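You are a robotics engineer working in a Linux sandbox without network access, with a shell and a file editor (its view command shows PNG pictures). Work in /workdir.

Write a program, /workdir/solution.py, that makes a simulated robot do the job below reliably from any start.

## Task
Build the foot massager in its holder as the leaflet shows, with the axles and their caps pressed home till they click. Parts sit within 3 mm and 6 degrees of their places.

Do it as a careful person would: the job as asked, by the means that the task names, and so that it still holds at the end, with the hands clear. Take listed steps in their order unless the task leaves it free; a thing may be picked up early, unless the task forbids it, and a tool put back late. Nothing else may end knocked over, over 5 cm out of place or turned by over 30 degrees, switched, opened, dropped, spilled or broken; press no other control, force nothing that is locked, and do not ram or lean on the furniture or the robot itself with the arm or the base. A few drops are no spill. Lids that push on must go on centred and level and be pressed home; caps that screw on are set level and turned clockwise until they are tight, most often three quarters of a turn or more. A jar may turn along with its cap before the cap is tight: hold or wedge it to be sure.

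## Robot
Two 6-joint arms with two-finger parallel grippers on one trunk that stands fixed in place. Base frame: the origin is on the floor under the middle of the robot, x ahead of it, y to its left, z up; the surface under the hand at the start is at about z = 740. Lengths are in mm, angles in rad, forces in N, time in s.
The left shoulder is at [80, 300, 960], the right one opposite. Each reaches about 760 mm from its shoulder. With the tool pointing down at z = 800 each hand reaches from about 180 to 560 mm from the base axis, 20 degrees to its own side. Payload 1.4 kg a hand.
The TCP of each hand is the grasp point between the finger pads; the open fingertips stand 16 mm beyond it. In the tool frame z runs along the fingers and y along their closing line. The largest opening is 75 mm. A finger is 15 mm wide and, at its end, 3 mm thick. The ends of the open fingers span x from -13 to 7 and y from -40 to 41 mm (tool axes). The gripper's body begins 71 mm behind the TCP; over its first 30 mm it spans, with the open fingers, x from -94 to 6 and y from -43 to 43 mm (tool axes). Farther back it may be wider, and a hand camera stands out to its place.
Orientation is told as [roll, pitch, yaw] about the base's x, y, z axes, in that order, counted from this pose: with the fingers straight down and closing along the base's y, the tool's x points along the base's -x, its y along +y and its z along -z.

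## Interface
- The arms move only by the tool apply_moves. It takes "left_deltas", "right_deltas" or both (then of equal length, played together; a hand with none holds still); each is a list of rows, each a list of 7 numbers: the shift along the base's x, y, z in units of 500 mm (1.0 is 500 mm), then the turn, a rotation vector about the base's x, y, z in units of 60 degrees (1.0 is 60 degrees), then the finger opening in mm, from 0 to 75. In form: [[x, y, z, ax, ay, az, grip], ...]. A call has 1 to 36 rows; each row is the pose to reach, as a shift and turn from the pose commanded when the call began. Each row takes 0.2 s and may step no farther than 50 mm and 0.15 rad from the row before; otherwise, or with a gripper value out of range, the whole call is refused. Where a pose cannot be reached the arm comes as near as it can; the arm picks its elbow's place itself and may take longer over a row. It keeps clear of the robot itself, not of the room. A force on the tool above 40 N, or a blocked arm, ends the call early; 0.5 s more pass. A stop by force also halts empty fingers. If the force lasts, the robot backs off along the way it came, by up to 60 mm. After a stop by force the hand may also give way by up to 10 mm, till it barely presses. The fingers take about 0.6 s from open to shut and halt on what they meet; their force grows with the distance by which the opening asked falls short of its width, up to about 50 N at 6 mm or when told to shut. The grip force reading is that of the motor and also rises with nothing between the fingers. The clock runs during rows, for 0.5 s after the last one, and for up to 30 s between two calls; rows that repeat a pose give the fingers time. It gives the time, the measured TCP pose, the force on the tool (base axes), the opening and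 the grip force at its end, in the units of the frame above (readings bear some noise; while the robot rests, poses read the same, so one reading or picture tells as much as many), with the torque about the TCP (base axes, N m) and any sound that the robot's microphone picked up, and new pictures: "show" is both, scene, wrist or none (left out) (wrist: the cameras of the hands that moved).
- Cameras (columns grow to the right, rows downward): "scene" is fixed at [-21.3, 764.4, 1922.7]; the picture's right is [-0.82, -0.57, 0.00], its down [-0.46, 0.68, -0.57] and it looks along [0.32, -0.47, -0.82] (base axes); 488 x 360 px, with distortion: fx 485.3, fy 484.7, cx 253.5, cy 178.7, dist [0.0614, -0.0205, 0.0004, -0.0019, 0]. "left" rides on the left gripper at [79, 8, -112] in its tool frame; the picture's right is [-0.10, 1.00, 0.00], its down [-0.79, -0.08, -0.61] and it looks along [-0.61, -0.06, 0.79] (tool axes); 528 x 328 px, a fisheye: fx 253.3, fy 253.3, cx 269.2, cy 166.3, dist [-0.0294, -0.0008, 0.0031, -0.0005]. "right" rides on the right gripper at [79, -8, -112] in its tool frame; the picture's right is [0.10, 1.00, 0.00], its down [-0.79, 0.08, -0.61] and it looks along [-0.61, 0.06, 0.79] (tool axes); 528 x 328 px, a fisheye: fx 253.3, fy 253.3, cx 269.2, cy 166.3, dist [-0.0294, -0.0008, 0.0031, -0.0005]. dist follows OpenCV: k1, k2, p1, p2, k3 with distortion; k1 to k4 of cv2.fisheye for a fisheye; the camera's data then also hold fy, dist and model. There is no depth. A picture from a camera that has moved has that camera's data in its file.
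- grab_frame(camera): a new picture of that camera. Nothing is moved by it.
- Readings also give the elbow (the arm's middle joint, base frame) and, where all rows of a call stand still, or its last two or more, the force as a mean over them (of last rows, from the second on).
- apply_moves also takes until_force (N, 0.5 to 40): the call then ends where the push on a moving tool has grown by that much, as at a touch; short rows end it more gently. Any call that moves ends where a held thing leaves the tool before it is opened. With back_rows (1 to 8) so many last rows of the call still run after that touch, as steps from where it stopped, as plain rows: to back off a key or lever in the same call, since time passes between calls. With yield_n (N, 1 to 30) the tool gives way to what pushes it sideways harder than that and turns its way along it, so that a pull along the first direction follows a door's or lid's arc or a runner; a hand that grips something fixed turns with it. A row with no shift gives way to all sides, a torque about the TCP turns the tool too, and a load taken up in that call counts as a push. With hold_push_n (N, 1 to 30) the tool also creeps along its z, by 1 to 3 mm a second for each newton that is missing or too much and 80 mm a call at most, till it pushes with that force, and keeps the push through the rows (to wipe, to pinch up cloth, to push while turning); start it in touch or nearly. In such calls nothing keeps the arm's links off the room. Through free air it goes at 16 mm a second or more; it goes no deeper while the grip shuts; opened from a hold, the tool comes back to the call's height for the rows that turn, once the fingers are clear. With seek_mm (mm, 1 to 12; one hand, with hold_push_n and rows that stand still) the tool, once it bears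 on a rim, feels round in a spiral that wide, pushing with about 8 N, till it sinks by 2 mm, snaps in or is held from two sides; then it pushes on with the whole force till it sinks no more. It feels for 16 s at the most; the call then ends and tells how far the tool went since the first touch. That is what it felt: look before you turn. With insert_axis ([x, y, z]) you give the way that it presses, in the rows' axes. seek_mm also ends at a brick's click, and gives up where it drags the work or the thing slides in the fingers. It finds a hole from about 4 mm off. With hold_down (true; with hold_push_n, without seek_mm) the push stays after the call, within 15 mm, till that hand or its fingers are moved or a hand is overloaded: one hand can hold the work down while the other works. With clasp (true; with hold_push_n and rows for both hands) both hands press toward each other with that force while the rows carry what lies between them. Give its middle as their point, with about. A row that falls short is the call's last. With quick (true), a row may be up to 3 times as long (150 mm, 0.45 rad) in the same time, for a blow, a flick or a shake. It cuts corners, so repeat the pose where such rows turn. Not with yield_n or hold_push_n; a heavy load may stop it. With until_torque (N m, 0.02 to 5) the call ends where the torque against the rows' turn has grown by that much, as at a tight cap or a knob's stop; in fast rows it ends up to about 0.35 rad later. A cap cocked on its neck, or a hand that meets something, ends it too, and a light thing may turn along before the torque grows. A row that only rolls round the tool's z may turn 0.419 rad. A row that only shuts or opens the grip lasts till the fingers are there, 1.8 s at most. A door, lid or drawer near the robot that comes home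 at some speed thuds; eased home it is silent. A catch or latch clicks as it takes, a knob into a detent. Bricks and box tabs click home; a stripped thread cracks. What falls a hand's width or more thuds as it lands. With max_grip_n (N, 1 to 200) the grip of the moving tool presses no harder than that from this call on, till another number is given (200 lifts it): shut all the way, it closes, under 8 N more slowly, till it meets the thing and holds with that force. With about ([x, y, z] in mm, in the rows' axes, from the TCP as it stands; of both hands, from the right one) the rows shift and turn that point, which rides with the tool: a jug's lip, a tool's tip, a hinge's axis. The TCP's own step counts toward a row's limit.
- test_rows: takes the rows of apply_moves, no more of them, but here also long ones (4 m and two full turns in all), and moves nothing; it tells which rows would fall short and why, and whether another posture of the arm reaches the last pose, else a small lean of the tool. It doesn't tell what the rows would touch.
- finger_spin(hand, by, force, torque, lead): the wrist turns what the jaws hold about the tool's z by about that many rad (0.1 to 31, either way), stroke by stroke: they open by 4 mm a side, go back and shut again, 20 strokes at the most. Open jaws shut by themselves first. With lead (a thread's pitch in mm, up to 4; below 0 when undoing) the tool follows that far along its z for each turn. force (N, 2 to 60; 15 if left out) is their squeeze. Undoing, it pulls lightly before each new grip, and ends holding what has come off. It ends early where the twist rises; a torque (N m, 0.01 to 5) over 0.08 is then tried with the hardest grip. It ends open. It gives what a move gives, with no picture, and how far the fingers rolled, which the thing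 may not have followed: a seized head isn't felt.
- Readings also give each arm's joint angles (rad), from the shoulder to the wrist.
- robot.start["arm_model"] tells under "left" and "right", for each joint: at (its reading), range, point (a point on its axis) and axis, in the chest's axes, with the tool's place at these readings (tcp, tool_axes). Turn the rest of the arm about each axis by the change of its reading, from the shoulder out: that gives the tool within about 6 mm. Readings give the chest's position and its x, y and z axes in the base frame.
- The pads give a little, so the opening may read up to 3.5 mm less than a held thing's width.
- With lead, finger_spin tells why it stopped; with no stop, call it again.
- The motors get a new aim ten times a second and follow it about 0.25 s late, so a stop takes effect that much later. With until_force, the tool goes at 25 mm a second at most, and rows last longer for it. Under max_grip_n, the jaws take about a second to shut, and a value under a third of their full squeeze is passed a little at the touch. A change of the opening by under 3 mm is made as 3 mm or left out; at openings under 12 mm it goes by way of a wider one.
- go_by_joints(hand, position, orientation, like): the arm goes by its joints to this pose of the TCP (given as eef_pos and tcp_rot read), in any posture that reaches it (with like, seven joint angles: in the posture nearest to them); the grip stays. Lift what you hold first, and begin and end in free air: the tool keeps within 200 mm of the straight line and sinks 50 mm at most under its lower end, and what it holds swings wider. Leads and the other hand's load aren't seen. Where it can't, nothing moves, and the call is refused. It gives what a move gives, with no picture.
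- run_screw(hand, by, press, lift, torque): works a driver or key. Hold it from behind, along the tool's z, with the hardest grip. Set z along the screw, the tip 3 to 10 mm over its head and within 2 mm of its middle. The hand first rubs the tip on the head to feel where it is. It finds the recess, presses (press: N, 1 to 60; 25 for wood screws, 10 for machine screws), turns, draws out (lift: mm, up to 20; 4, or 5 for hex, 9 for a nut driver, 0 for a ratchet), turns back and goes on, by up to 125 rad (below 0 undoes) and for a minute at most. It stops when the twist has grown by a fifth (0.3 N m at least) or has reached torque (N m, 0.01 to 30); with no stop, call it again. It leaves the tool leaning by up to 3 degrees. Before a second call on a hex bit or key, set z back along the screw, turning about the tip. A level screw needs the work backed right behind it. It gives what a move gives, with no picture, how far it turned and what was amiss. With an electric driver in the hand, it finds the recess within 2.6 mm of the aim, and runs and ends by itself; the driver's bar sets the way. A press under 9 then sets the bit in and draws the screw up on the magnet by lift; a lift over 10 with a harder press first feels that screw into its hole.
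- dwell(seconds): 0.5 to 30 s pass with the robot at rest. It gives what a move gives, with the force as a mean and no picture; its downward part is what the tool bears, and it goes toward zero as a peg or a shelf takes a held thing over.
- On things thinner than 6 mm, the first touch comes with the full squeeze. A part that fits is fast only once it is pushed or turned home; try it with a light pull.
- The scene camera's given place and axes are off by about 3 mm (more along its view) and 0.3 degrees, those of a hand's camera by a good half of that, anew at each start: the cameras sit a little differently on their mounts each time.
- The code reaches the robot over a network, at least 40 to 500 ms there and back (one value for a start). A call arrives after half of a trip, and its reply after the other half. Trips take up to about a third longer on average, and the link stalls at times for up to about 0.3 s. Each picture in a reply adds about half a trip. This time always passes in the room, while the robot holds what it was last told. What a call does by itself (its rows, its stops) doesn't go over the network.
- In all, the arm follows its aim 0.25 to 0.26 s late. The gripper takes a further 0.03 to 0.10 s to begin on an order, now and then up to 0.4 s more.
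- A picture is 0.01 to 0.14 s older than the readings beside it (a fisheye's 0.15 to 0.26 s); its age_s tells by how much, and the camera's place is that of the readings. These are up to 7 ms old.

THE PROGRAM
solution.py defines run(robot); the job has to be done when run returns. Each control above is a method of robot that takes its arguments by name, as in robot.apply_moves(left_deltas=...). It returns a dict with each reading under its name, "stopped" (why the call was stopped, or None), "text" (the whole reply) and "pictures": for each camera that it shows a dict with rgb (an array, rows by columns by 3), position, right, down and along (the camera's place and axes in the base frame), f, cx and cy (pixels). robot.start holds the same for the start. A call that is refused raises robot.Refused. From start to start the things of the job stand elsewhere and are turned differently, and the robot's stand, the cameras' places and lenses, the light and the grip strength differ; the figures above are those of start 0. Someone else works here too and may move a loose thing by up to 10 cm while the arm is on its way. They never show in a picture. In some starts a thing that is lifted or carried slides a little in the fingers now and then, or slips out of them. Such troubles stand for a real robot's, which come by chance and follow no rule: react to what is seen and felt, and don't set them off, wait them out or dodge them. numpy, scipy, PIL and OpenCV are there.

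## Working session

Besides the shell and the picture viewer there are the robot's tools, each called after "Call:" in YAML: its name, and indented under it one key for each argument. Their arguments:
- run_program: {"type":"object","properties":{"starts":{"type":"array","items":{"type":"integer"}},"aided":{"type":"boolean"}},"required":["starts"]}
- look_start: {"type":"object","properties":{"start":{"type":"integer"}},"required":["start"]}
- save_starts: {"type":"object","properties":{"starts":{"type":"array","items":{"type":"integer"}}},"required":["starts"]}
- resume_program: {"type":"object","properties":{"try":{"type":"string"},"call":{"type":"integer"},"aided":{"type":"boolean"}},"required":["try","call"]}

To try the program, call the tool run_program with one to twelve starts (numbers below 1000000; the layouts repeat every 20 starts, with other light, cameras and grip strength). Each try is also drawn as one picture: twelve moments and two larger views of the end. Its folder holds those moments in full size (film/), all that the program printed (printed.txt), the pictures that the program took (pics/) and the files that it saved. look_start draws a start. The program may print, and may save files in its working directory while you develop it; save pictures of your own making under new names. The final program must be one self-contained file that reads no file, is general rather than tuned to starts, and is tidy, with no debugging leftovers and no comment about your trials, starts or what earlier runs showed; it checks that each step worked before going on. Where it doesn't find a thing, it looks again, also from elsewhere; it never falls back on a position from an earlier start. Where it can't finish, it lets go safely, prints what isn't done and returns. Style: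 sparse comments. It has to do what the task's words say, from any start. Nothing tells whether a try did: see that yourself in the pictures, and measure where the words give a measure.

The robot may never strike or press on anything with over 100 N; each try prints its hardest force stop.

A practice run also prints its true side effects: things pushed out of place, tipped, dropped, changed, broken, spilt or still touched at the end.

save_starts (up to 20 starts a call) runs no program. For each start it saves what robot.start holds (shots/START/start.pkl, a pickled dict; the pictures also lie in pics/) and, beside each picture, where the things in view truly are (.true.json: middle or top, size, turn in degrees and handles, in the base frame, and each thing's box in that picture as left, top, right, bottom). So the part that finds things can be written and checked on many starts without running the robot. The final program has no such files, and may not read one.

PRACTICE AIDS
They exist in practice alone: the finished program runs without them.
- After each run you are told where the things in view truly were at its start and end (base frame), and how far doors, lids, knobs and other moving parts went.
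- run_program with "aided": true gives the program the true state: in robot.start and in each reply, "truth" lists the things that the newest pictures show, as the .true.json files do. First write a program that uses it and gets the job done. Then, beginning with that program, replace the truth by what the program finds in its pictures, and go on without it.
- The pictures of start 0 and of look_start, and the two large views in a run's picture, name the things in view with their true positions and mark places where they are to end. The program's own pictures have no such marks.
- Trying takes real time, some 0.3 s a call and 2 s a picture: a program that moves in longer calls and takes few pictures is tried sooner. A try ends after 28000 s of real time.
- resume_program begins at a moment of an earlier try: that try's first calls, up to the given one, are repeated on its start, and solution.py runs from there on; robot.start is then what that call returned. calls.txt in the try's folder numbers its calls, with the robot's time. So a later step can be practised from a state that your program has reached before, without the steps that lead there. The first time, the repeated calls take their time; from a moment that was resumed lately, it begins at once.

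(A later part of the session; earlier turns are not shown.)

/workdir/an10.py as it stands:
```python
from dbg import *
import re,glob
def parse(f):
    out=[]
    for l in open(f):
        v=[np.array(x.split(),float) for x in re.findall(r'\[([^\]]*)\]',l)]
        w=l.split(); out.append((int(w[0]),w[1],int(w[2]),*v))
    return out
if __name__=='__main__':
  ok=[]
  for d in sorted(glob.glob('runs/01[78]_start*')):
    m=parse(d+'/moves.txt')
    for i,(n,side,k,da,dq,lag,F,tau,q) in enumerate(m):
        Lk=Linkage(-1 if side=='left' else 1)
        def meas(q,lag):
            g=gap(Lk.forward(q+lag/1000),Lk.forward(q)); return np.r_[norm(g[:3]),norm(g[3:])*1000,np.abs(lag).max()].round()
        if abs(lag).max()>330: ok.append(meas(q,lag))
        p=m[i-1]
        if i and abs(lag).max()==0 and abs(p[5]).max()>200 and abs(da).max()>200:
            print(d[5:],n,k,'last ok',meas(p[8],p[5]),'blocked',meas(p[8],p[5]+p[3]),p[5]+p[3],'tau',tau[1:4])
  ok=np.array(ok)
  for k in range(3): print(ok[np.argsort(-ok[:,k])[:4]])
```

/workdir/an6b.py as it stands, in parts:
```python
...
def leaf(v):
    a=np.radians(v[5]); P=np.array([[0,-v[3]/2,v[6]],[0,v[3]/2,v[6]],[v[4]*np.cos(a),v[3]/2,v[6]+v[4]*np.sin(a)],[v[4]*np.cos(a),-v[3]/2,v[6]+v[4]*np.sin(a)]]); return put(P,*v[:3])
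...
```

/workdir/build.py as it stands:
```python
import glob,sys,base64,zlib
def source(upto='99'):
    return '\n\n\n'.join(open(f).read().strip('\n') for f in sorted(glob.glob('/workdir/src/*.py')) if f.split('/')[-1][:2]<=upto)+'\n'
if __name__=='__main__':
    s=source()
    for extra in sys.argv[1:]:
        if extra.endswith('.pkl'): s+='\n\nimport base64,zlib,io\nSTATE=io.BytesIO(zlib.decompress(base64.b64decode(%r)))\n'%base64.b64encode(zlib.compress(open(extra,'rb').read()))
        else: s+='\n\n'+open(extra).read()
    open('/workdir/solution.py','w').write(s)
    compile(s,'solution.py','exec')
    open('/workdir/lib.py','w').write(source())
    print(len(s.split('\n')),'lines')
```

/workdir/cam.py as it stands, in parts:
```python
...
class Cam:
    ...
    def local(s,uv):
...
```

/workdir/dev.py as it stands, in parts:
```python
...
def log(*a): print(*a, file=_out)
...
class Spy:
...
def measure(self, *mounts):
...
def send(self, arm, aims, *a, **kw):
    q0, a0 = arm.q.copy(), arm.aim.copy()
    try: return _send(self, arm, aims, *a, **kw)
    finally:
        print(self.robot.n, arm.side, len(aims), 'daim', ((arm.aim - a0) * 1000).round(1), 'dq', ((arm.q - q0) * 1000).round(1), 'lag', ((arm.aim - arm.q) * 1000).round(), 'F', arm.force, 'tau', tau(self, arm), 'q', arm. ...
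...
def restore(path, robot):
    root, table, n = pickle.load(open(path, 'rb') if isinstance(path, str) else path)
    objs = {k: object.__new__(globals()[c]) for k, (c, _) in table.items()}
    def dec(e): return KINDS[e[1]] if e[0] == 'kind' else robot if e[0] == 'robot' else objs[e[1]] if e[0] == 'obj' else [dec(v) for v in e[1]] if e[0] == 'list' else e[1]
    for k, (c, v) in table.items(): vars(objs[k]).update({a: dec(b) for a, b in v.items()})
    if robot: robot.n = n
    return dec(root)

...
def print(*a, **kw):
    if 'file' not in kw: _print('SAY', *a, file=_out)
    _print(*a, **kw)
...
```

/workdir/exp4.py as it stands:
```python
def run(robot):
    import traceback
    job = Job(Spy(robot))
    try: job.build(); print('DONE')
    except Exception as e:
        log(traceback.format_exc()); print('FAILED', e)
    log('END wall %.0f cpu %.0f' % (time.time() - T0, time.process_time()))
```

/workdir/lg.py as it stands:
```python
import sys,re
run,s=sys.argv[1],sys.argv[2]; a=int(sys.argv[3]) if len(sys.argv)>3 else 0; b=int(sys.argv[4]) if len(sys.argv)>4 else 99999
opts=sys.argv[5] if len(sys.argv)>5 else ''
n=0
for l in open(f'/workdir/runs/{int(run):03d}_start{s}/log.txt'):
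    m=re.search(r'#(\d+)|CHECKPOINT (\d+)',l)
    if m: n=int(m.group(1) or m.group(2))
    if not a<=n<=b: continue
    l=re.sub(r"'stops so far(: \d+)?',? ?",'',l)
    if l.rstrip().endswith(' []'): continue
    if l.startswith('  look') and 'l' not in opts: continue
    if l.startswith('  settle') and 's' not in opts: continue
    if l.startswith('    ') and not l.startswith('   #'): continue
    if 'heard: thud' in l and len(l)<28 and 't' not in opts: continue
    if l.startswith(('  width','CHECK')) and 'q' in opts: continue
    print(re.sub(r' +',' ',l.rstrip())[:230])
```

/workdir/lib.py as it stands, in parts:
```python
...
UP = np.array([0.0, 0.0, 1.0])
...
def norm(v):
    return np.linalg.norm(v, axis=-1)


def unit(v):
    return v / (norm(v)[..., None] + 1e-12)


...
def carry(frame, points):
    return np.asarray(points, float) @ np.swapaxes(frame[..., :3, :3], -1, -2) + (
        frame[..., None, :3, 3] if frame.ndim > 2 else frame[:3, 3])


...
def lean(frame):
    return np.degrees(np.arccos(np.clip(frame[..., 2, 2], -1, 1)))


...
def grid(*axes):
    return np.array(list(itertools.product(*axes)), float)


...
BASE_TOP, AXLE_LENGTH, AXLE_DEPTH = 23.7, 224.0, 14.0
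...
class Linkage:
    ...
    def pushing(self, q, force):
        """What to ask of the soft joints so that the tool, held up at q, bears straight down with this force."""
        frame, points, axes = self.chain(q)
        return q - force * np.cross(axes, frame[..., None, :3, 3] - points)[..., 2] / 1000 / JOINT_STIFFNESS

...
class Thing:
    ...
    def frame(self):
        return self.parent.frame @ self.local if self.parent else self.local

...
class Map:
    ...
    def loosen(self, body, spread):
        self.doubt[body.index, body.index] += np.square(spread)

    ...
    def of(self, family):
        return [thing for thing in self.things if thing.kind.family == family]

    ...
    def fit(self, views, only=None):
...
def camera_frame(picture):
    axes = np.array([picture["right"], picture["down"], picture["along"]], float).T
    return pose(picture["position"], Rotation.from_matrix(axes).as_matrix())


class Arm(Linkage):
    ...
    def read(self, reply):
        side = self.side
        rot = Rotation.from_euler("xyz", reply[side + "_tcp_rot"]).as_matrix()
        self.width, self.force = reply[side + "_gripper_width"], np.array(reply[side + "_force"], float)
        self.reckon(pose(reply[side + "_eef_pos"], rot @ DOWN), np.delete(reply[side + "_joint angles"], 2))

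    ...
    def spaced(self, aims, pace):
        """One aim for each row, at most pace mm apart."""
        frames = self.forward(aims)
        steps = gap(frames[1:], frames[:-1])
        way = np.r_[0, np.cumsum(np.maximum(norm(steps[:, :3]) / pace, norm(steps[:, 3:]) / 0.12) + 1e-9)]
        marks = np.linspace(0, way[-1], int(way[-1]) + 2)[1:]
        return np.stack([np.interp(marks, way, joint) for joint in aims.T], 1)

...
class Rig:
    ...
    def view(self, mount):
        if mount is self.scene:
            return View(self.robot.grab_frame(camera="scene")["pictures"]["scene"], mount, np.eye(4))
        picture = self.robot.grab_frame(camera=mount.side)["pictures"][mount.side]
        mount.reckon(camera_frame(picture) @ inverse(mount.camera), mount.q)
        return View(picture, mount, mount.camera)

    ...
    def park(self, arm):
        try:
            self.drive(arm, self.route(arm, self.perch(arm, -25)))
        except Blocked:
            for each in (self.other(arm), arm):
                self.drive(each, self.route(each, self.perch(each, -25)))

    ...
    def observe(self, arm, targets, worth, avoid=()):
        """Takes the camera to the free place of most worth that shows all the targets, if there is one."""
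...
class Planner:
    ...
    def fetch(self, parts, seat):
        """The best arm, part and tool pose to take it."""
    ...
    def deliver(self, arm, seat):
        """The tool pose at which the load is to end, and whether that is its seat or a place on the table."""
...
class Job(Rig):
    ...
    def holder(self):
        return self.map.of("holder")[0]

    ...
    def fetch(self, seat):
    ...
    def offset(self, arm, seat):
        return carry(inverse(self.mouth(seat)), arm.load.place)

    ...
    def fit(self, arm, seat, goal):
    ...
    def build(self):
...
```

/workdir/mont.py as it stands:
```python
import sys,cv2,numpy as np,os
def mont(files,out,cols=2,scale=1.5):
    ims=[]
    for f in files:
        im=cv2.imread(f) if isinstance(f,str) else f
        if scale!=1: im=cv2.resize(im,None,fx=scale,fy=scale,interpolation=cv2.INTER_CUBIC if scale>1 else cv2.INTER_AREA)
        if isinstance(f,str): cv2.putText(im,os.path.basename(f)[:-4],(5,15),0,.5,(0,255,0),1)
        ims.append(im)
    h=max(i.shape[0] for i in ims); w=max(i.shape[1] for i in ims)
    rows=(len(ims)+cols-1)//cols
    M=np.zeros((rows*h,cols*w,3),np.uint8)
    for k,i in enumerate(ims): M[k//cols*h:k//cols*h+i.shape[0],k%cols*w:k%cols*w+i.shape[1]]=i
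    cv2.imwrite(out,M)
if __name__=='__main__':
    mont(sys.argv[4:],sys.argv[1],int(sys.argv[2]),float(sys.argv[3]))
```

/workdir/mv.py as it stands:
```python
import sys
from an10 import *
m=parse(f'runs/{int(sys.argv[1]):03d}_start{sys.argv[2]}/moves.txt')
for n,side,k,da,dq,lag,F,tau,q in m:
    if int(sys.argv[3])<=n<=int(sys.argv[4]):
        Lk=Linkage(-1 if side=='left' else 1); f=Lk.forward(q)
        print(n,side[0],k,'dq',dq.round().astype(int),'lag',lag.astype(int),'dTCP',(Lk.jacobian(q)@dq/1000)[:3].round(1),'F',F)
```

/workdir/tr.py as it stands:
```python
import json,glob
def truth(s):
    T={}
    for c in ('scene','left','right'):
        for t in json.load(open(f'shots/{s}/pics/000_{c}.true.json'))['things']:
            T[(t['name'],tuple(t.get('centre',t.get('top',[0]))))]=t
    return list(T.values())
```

View /workdir/v/a.png

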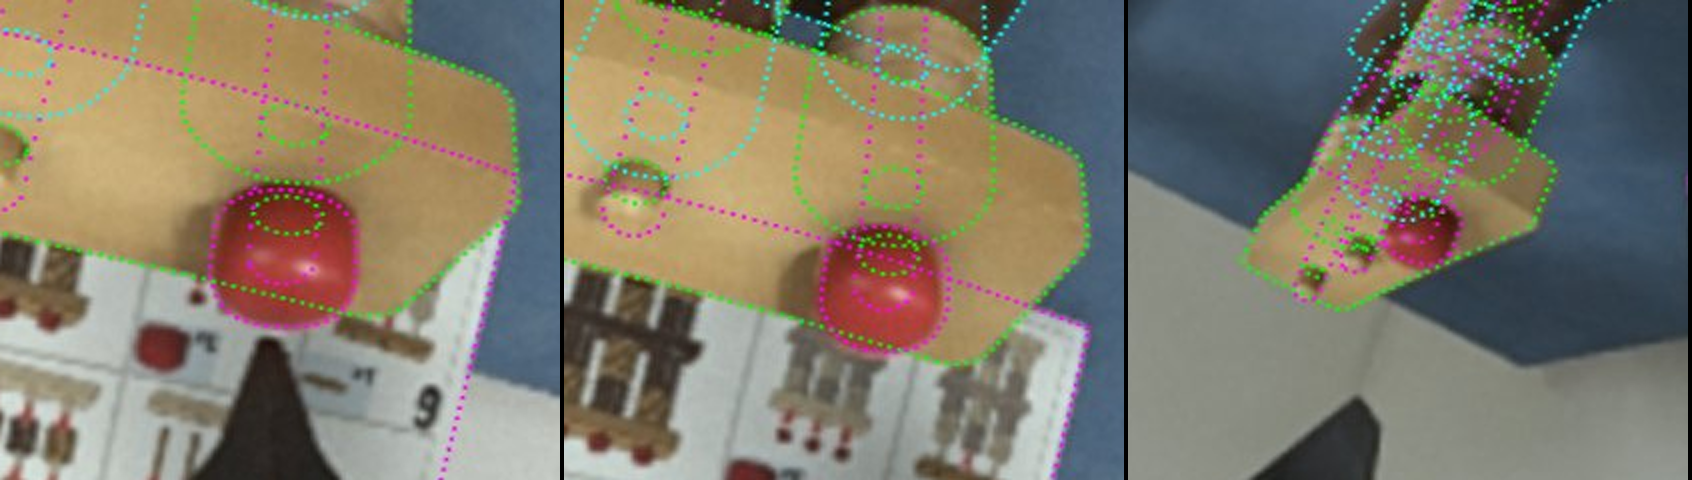

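```bash
cd /workdir && python3 mv.py 18 1 653 668; python3 mv.py 19 2 568 572; python3 - <<'E'
import cv2,numpy as np,glob,json
from dbg import *
# rectified leaflet from the best close view
import pickle
exec(open('dev.py').read().split("_out =")[0])
fs=sorted(glob.glob('runs/018_start2/pics/*_left.png'))
print(len(fs), fs[-12:])
E
```

```text
653 r 8 dq [ 0 20  0  0  0  0] lag [ 0 36  0  0  0  0] dTCP [  0.2   0.5 -10.8] F [-1.5 -1.3  1. ]
654 r 5 dq [ 2 10  2  3  2 -2] lag [ -2  45  37 106   7   1] dTCP [-0.8 -0.3 -6.6] F [1.8 2.2 6.7]
655 r 4 dq [-2  2  1  5  0  0] lag [  0  71  55 155  12   1] dTCP [-0.2 -1.4 -2.3] F [ 2.1  2.5 10.9]
656 r 3 dq [0 0 2 2 1 0] lag [  0  98  72 207  16   1] dTCP [-0.7 -0.6 -1.5] F [ 2.9  3.  15.5]
657 r 3 dq [ 1  1  6  3  1 -1] lag [ -1 124  85 258  20   1] dTCP [-1.4 -1.3 -3.6] F [ 1.2  1.9 18.3]
658 r 3 dq [0 2 0 1 1 0] lag [ -2 149 104 312  23   0] dTCP [-0.2 -0.2 -1.5] F [ 0.3  0.7 20.7]
659 r 3 dq [-1 13  1  6 -1 -2] lag [ -1 164 122 361  30   2] dTCP [-0.7 -1.1 -8.1] F [-0.7 -0.8 22.4]
660 r 3 dq [  1 -17  -8 -17  -2   3] lag [0 0 0 0 0 0] dTCP [ 2.4  4.  15.1] F [-0.1 -0.6  2.3]
661 l 5 dq [  -3   38 -179  156    0    0] lag [  2   6 -17  26   0   0] dTCP [-0.6  0.9 35.4] F [-3.2 -0.7 -3.6]
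662 r 6 dq [  -2   50 -191  199    0    0] lag [  1  23 -60  20   0   0] dTCP [-6.2 -8.5 18.6] F [-6.2 -6.  -4.3]
663 r 5 dq [  2  -3   0 -12   0   0] lag [ -2 -38 -58 -28   0   0] dTCP [0.7 2.5 3.3] F [ 0.1  0.7 -1.9]
664 r 5 dq [-4 -1 -4  2  0  0] lag [ -5 -37 -54  -2  -1   1] dTCP [ 2.  -1.6  1.6] F [-1.   0.3 -3.8]
665 r 21 dq [-275 -406 1570 -646  823 1350] lag [ 33 -12 -29  65  71  62] dTCP [-254.1 -395.7  -98.7] F [-0.1  0.2  1.8]
666 r 1 dq [-36  19  20 -57 -36 -23] lag [ 36 -19 -20  57  36  23] dTCP [ 0.4 -5.4 -9.2] F [-1.2  0.8  2.6]
667 r 5 dq [ -34 -114    0  108  -42  -21] lag [ 32 -50 -61  98  41  19] dTCP [-5.9 -6.9 23.2] F [-0.9 -0.1 -3.7]
668 r 2 dq [-27  19  21 -49 -37 -14] lag [ 27 -19 -21  49  37  14] dTCP [-1.4 -2.6 -9.3] F [-0.9  1.3  1.9]
568 r 8 dq [ 1 18  0  0  1  0] lag [-1 40  0  0 -1  0] dTCP [ 0.1  0.7 -9. ] F [ 0.5 -1.2  1.9]
569 r 4 dq [ 0 14  4  4 -1 -2] lag [  0  35  29  64 -18   0] dTCP [-1.  -1.  -8.3] F [2.4 3.2 6.6]
571 r 3 dq [-2 -2  0 -2  2  2] lag [ 2 -5 -2  0 -1 -1] dTCP [ 1.2 -0.4  1. ] F [-0.5  0.3 -0.9]
572 r 1 dq [1 0 0 0 1 0] lag [ 0 -5 -2  0 -2 -1] dTCP [-0.3  0.4  0.2] F [ 0.5  1.9 -0.2]
87 ['runs/018_start2/pics/569_left.png', 'runs/018_start2/pics/578_left.png', 'runs/018_start2/pics/587_left.png', 'runs/018_start2/pics/603_left.png', 'runs/018_start2/pics/607_left.png', 'runs/018_start2/pics/626_left.png', 'runs/018_start2/pics/633_left.png', 'runs/018_start2/pics/650_left.png', 'runs/018_start2/pics/662_left.png', 'runs/018_start2/pics/668_left.png', 'runs/018_start2/pics/673_left.png', 'runs/018_start2/pics/691_left.png']
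```

View /workdir/start0/pics/000_scene.png

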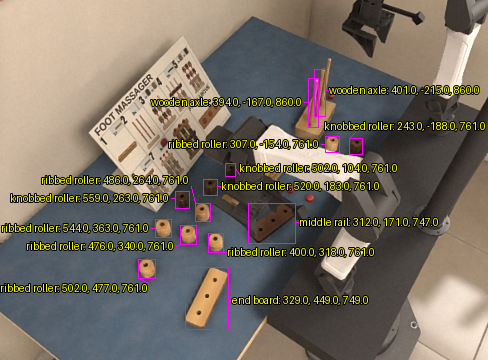

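```bash
cd /workdir && cat > rect.py <<'E'
from dbg import *
import sys,glob
from PIL import Image
ns={}; exec(build.source(),ns)
src=open('dev.py').read()
import os; os.makedirs('/tmp/w',exist_ok=True); os.chdir('/tmp/w'); exec(src,ns); os.chdir('/workdir')
def state(p): return ns['restore'](p,None)
def pic(f):
    d=json.load(open(f[:-4]+'.json')); d['rgb']=np.array(Image.open(f).convert('RGB')); return d
if __name__=='__main__':
    job=state('runs/018_start2/state0541.pkl'); leaf=job.map.of('leaflet')[0]
    best=[]
    for f in sorted(glob.glob('runs/018_start2/pics/*_left.png')+glob.glob('runs/018_start2/pics/*_right.png')):
        d=json.load(open(f[:-4]+'.json')); arm=job.arms['right' in f]
        if 'position' not in d: continue
        fr=camera_frame(d); c=carry(leaf.frame,[100,0,0]); v=unit(c-fr[:3,3])
        if v@fr[:3,2]>.85: best.append((norm(c-fr[:3,3])/max(abs(v@leaf.frame[:3,2]),.1),f))
    best.sort(); print(best[:6])
E
python3 rect.py
```

```text
[(np.float64(459.10135464294194), 'runs/018_start2/pics/278_right.png'), (np.float64(460.0275303797153), 'runs/018_start2/pics/690_right.png'), (np.float64(460.04717902795426), 'runs/018_start2/pics/672_right.png'), (np.float64(460.07208486639337), 'runs/018_start2/pics/661_right.png'), (np.float64(460.28797319107315), 'runs/018_start2/pics/649_right.png'), (np.float64(461.5065834686607), 'runs/018_start2/pics/667_right.png')]
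```

```bash
cd /workdir && python3 - <<'E'
import cv2,numpy as np
a=cv2.imread('runs/019_start2/pics/661_left.png'); b=cv2.imread('runs/018_start1/pics/'+sorted(__import__('os').listdir('runs/018_start1/pics'))[-1].replace('.json','.png'))
a=a[0:200,300:528]; a=cv2.resize(cv2.rotate(a,cv2.ROTATE_180),None,fx=4,fy=4,interpolation=cv2.INTER_CUBIC)
cv2.imwrite('v/a.png',a)
E
```

```text
(no output)
```

View /workdir/v/a.png

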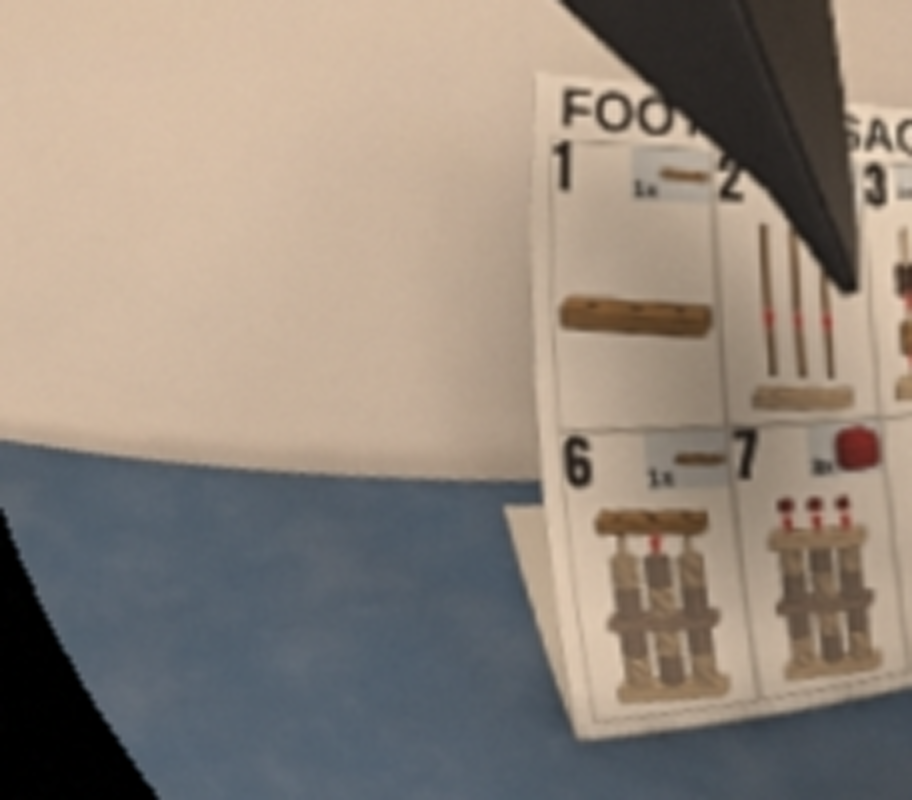

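```bash
cd /workdir && python3 lg.py 18 2 541 700 t | grep heard; cat > exp7.py <<'E'
def tell(job, what):
    log(what, [(t['name'][:8], t['centre'], t['size'], t.get('tilt'), t.get('foot_top_z')) for t in job.robot.truth if 'cap' in t['name'] or 'end' in t['name'] or 'axle' in t['name']], len(job.robot.truth))
def run(robot):
    import traceback
    job = restore(STATE, Spy(robot))
    try:
        for seat in job.steps[-1][::-1]:
            arm = job.fetch(seat)
            goal, fits = job.plan.deliver(arm, seat)
            def press(arm, seat):
                start = arm.q.copy(); out = []
                for force in (3, 4, 5, 6, 7, 8, 10, 12, 15, 20, 10, 0, -2, -4, -5, -6, 0, 4, 8, 12, 16, 8):
                    job.send(arm, arm.spaced(np.array([arm.aim, arm.pushing(start, force)]), 10), rest=2)
                    out.append('%d:%.1f/%.0f%s' % (force, job.offset(arm, seat)[2], arm.force[2], job.robot.last.get('heard', '')))
                log(' '.join(out), job.offset(arm, seat), lean(arm.load.frame))
                job.send(arm, arm.spaced(np.array([arm.aim, (arm.q + start) / 2]), 15))
                return True
            job.press = press
            job.fit(arm, seat, goal)
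        top = carry(job.holder.frame, (BASE_TOP + 210) * UP)
        arm = job.arms[1]
        job.park(job.arms[0])
        def worth(eyes): return -np.abs(norm(eyes - top) - 150) / 50 - np.abs(eyes[:, 2] - top[2]) / 15 - np.abs(eyes[:, 1] - top[1]) / 100
        job.observe(arm, top + grid((0,), (-50, 50), (0,)), worth)
        for seat in job.steps[-1]: job.map.loosen(seat.part, [1, 1, 3, .05, .05, 0])
        job.measure(arm); tell(job, 'end')
        for seat in job.steps[-1]: log(seat.part.local[:3, 3] - seat.local[:3, 3])
    except Exception as e:
        log(traceback.format_exc()); print('FAILED', e)
E
python3 build.py dev.py runs/018_start2/state0541.pkl exp7.py
```

```text
1729 lines
```

Call:
resume_program:
  try: "018_start2"
  call: 541
  aided: true

```text
start 2: the program ran to its end; ended at 999 s after 48 calls; force stops 0; side effects: none; picture: runs/020_start2/film.png
truly, at the start (base frame, mm): ribbed roller middle [277.0, 190.0, 761.0], turned 111.0 degrees; knobbed roller middle [214.0, -158.0, 761.0], turned -95.0 degrees; ribbed roller middle [509.0, -26.0, 761.0], turned -156.0 degrees; knobbed roller middle [317.0, -273.0, 761.0], turned -161.0 degrees; ribbed roller middle [323.0, 265.0, 761.0], turned -100.0 degrees; knobbed roller middle [291.0, -122.0, 761.0], turned -23.0 degrees; middle rail middle [242.0, -3.0, 747.0], turned -91.0 degrees; knobbed roller middle [393.0, -406.0, 761.0], turned -62.0 degrees; ribbed roller middle [498.0, 39.0, 761.0], turned -167.0 degrees; knobbed roller middle [480.0, -89.0, 761.0], turned -10.0 degrees; ribbed roller middle [278.0, -350.0, 761.0], turned -133.0 degrees; knobbed roller middle [353.0, 404.0, 761.0], turned 93.0 degrees; ribbed roller middle [355.0, 207.0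, 761.0], turned -2.0 degrees; end board middle [230.0, 378.0, 749.0], turned -90.0 degrees; wooden axle middle [462.0, -192.0, 860.0], turned -85.0 degrees; wooden axle middle [466.0, -240.0, 860.0], turned -85.0 degrees
truly, at the end (base frame, mm): ribbed roller middle [379.0, 96.0, 785.0], turned 124.0 degrees; knobbed roller middle [378.0, 50.0, 925.0], turned 0.0 degrees; ribbed roller middle [379.0, 50.0, 827.0], turned -90.0 degrees; knobbed roller middle [379.0, 3.0, 827.0], turned -160.0 degrees; ribbed roller middle [377.0, 96.0, 925.0], turned -85.0 degrees; knobbed roller middle [379.0, 50.0, 785.0], turned -10.0 degrees; middle rail middle [378.0, 50.0, 855.0], turned -90.0 degrees; knobbed roller middle [379.0, 3.0, 883.0], turned -8.0 degrees; ribbed roller middle [380.0, 3.0, 785.0], turned -159.0 degrees; knobbed roller middle [378.0, 96.0, 827.0], turned 51.0 degrees; ribbed roller middle [379.0, 4.0, 925.0], turned 11.0 degrees; knobbed roller middle [378.0, 96.0, 883.0], turned 88.0 degrees; ribbed roller middle [378.0, 50.0, 883.0], turned 12.0 degrees; end board middle [378.0, 50.0, 955.0], turned -89.0 degrees; wooden axle middle [378.0, 96.0, 862.0], turned -90.0 degrees; wooden axle middle [379.0, 50.0, 862.0], turned 55.0 degrees
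FAILED Can't get local object 'run.<locals>.press'
```

```bash
cd /workdir && python3 lg.py 20 2 0 9999 t | cut -c1-600; grep '^end' runs/020_start2/log.txt; grep -E '^3:' runs/020_start2/log.txt
```

```text
CHECKPOINT 541 clock 922.3 wall 0 cpu 0
PLAN #542 the cap at 200 mm over hole 3 right [ 386. -272. 740.] [ 0.23 0.6 -0.77]
 width 20.6 in hand [ 8.15 -1.27 17.8 ] [-0.63 -0.01 -0.77]
 dipped #564 [ 0.5 0. -7.1] F [-1.8 -2.1 0.5]
3:-9.0/3 4:-9.0/2 5:-9.1/4 6:-9.2/5 7:-9.7/6 8:-9.9/6 10:-10.2/8 12:-10.9/10 15:-11.7/13 20:-13.2/19 10:-10.4/9 0:-9.5/-2 -2:-5.7/-2 -4:-5.4/-2 -5:-4.4/-3 -6:3.4/-1 0:1.2/1 4:-0.4/4 8:-1.3/11 12:-2.1/13 16:-4.5/17 8:-2.2/9 [ 4.38 
CHECKPOINT 589 clock 999.4 wall 401 cpu 6
Traceback (most recent call last):
 File "solution.py", line 1707, in run
 File "solution.py", line 1662, in outer
 File "solution.py", line 1667, in <lambda>
 File "solution.py", line 1650, in checkpoint
AttributeError: Can't get local object 'run.<locals>.press'

SAY FAILED Can't get local object 'run.<locals>.press'
3:-9.0/3 4:-9.0/2 5:-9.1/4 6:-9.2/5 7:-9.7/6 8:-9.9/6 10:-10.2/8 12:-10.9/10 15:-11.7/13 20:-13.2/19 10:-10.4/9 0:-9.5/-2 -2:-5.7/-2 -4:-5.4/-2 -5:-4.4/-3 -6:3.4/-1 0:1.2/1 4:-0.4/4 8:-1.3/11 12:-2.1/13 16:-4.5/17 8:-2.2/9 [ 4.38 -3.84 -2.16] 1.330157725179652
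```

```bash
cd /workdir && grep CHECK runs/018_start2/log.txt | head -5; cat > exp7.py <<'E'
def tell(job, what):
    log(what, [(t['name'][:8], t['centre'], t['size'], t.get('tilt'), t.get('foot_top_z')) for t in job.robot.truth if 'cap' in t['name'] or 'axle' in t['name']], len(job.robot.truth))
def press(job, arm, seat):
    start = arm.q.copy(); out = []
    for force in (3, 4, 6, 8, 10, 12, 15, 18, 22, 26, 10):
        job.send(arm, arm.spaced(np.array([arm.aim, arm.pushing(start, force)]), 10), rest=2)
        out.append('%d:%.1f/%.0f%s' % (force, job.offset(arm, seat)[2], arm.force[2], job.robot.last.get('heard', '')))
    job.send(arm, arm.spaced(np.array([arm.aim, (arm.q + start) / 2]), 15))
    log('P', ' '.join(out), job.offset(arm, seat), lean(arm.load.frame))
    job.view(arm); tell(job, 'T')
    return True
Job.press = press
def run(robot):
    import traceback
    job = restore(STATE, Spy(robot))
    try:
        for seat in job.steps[-1][::-1]:
            arm = job.fetch(seat)
            goal, fits = job.plan.deliver(arm, seat)
            job.fit(arm, seat, goal)
        top = carry(job.holder.frame, (BASE_TOP + 210) * UP)
        arm = job.arms[1]
        job.park(job.arms[0])
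        def worth(eyes): return -np.abs(norm(eyes - top) - 150) / 50 - np.abs(eyes[:, 2] - top[2]) / 15 - np.abs(eyes[:, 1] - top[1]) / 100
        job.observe(arm, top + grid((0,), (-50, 50), (0,)), worth)
        for seat in job.steps[-1]: job.map.loosen(seat.part, [1, 1, 3, .05, .05, 0])
        job.measure(arm); tell(job, 'end')
        for seat in job.steps[-1]: log(seat.part.local[:3, 3] - seat.local[:3, 3])
    except Exception as e:
        log(traceback.format_exc()); print('FAILED', e)
E
ls runs/018_start2/*.pkl | head -5
```

```text
CHECKPOINT 22 clock 46.0 wall 37 cpu 7
CHECKPOINT 50 clock 93.5 wall 90 cpu 10
CHECKPOINT 77 clock 138.8 wall 145 cpu 13
CHECKPOINT 110 clock 191.5 wall 201 cpu 16
CHECKPOINT 148 clock 251.9 wall 265 cpu 21
runs/018_start2/state0022.pkl
runs/018_start2/state0050.pkl
runs/018_start2/state0077.pkl
runs/018_start2/state0110.pkl
runs/018_start2/state0148.pkl
```

```bash
cd /workdir && python3 build.py dev.py runs/018_start2/state0110.pkl exp7.py
```

```text
1730 lines
```

Call:
resume_program:
  try: "018_start2"
  call: 110
  aided: true

```text
start 2: the program ran to its end; ended at 257 s after 44 calls; force stops 0; side effects: none; picture: runs/021_start2/film.png
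truly, at the start (base frame, mm): ribbed roller middle [277.0, 190.0, 761.0], turned 111.0 degrees; knobbed roller middle [214.0, -158.0, 761.0], turned -95.0 degrees; ribbed roller middle [509.0, -26.0, 761.0], turned -156.0 degrees; knobbed roller middle [317.0, -273.0, 761.0], turned -161.0 degrees; ribbed roller middle [323.0, 265.0, 761.0], turned -100.0 degrees; knobbed roller middle [291.0, -122.0, 761.0], turned -23.0 degrees; middle rail middle [242.0, -3.0, 747.0], turned -91.0 degrees; knobbed roller middle [393.0, -406.0, 761.0], turned -62.0 degrees; ribbed roller middle [498.0, 39.0, 761.0], turned -167.0 degrees; knobbed roller middle [480.0, -89.0, 761.0], turned -10.0 degrees; ribbed roller middle [278.0, -350.0, 761.0], turned -133.0 degrees; knobbed roller middle [353.0, 404.0, 761.0], turned 93.0 degrees; ribbed roller middle [355.0, 207.0, 761.0], turned -2.0 degrees; end board middle [230.0, 378.0, 749.0], turned -90.0 degrees; wooden axle middle [462.0, -192.0, 860.0], turned -85.0 degrees; wooden axle middle [466.0, -240.0, 860.0], turned -85.0 degrees
truly, at the end (base frame, mm): ribbed roller middle [277.0, 190.0, 761.0], turned 111.0 degrees; knobbed roller middle [214.0, -158.0, 761.0], turned -95.0 degrees; ribbed roller middle [509.0, -26.0, 761.0], turned -156.0 degrees; knobbed roller middle [317.0, -273.0, 761.0], turned -161.0 degrees; ribbed roller middle [323.0, 265.0, 761.0], turned -100.0 degrees; knobbed roller middle [291.0, -122.0, 761.0], turned -23.0 degrees; middle rail middle [242.0, -3.0, 747.0], turned -91.0 degrees; knobbed roller middle [393.0, -406.0, 761.0], turned -62.0 degrees; ribbed roller middle [498.0, 39.0, 761.0], turned -167.0 degrees; knobbed roller middle [480.0, -89.0, 761.0], turned -10.0 degrees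; ribbed roller middle [278.0, -350.0, 761.0], turned -133.0 degrees; knobbed roller middle [353.0, 404.0, 761.0], turned 93.0 degrees; ribbed roller middle [355.0, 207.0, 761.0], turned -2.0 degrees; end board middle [230.0, 378.0, 749.0], turned -90.0 degrees; wooden axle middle [380.0, 95.0, 862.0], turned -90.0 degrees; wooden axle middle [379.0, 50.0, 862.0], turned 55.0 degrees
FAILED a pose lies beyond the right arm
```

```bash
cd /workdir && grep -v '^  look\|^  settle' runs/021_start2/log.txt | cut -c1-900
```

```text
CHECKPOINT 110 clock 191.6 wall 166 cpu 1
PLAN #111 the cap at 200 mm over hole 3 right [ 386. -272.  740.] [ 0.45 -0.22 -0.87]
  width 20.7 in hand [ 6.13 -1.73 18.06] [-0.48  0.01 -0.88]
  dipped #140 [ 0.1 -1.  -7.3] F [-3.2 -4.3 -0.4]
   #146 ['heard: snap']
P 3:-7.3/-1 4:-7.3/2 6:-7.6/3 8:-8.2/4 10:-9.1/7 12:-10.1/12snap 15:-11.2/11 18:-11.7/18 22:-14.3/21 26:-16.1/22 10:-9.6/11 [-1.43 -1.49 -8.51] 0.7932055618337883
T [('wooden a', [380.0, 95.0, 862.0], [10.0, 10.0, 224.0], 0, [750.0, 974.0]), ('wooden a', [379.0, 50.0, 862.0], [10.0, 10.0, 224.0], 0, [750.0, 974.0])] 16
Traceback (most recent call last):
  File "solution.py", line 1719, in run
    job.fit(arm, seat, goal)
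    ~~~~~~~^^^^^^^^^^^^^^^^^
  File "solution.py", line 1509, in fit
    self.glide(arm, approach(part.kind, arm.frame))
    ~~~~~~~~~~^^^^^^^^^^^^^^^^^^^^^^^^^^^^^^^^^^^^^
  File "solution.py", line 1016, in glide
    raise Trouble(f"a pose lies beyond the {arm.side} arm")
<run_path>.Trouble: a pose lies beyond the right arm

SAY FAILED a pose lies beyond the right arm
```

```bash
cd /workdir && ls && wc -l src/*.py dev.py exp4.py exp7.py
```

```text
an1.py
an10.py
an2.py
an3.py
an4.py
an5.py
an6.py
an6b.py
an7.py
an8.py
an9.py
build.py
cam.py
crop.py
dbg.py
dev.py
exp1.py
exp2.py
exp3.py
exp4.py
exp5.py
exp6.py
exp7.py
fit0.py
hand0.py
kin.py
lg.py
lib.py
mont.py
mv.py
pics
probe_base.py
rect.py
runs
shots
solution.py
src
start0
t1.py
t2.py
t3.py
t4.py
t5.py
t6.py
t7.py
tr.py
v
  109 src/10_geometry.py
   92 src/20_shapes.py
  135 src/30_camera.py
   91 src/40_kinematics.py
  361 src/50_map.py
  126 src/60_arm.py
  232 src/70_rig.py
  152 src/80_plan.py
  256 src/90_job.py
  129 dev.py
    7 exp4.py
   30 exp7.py
 1720 total
```

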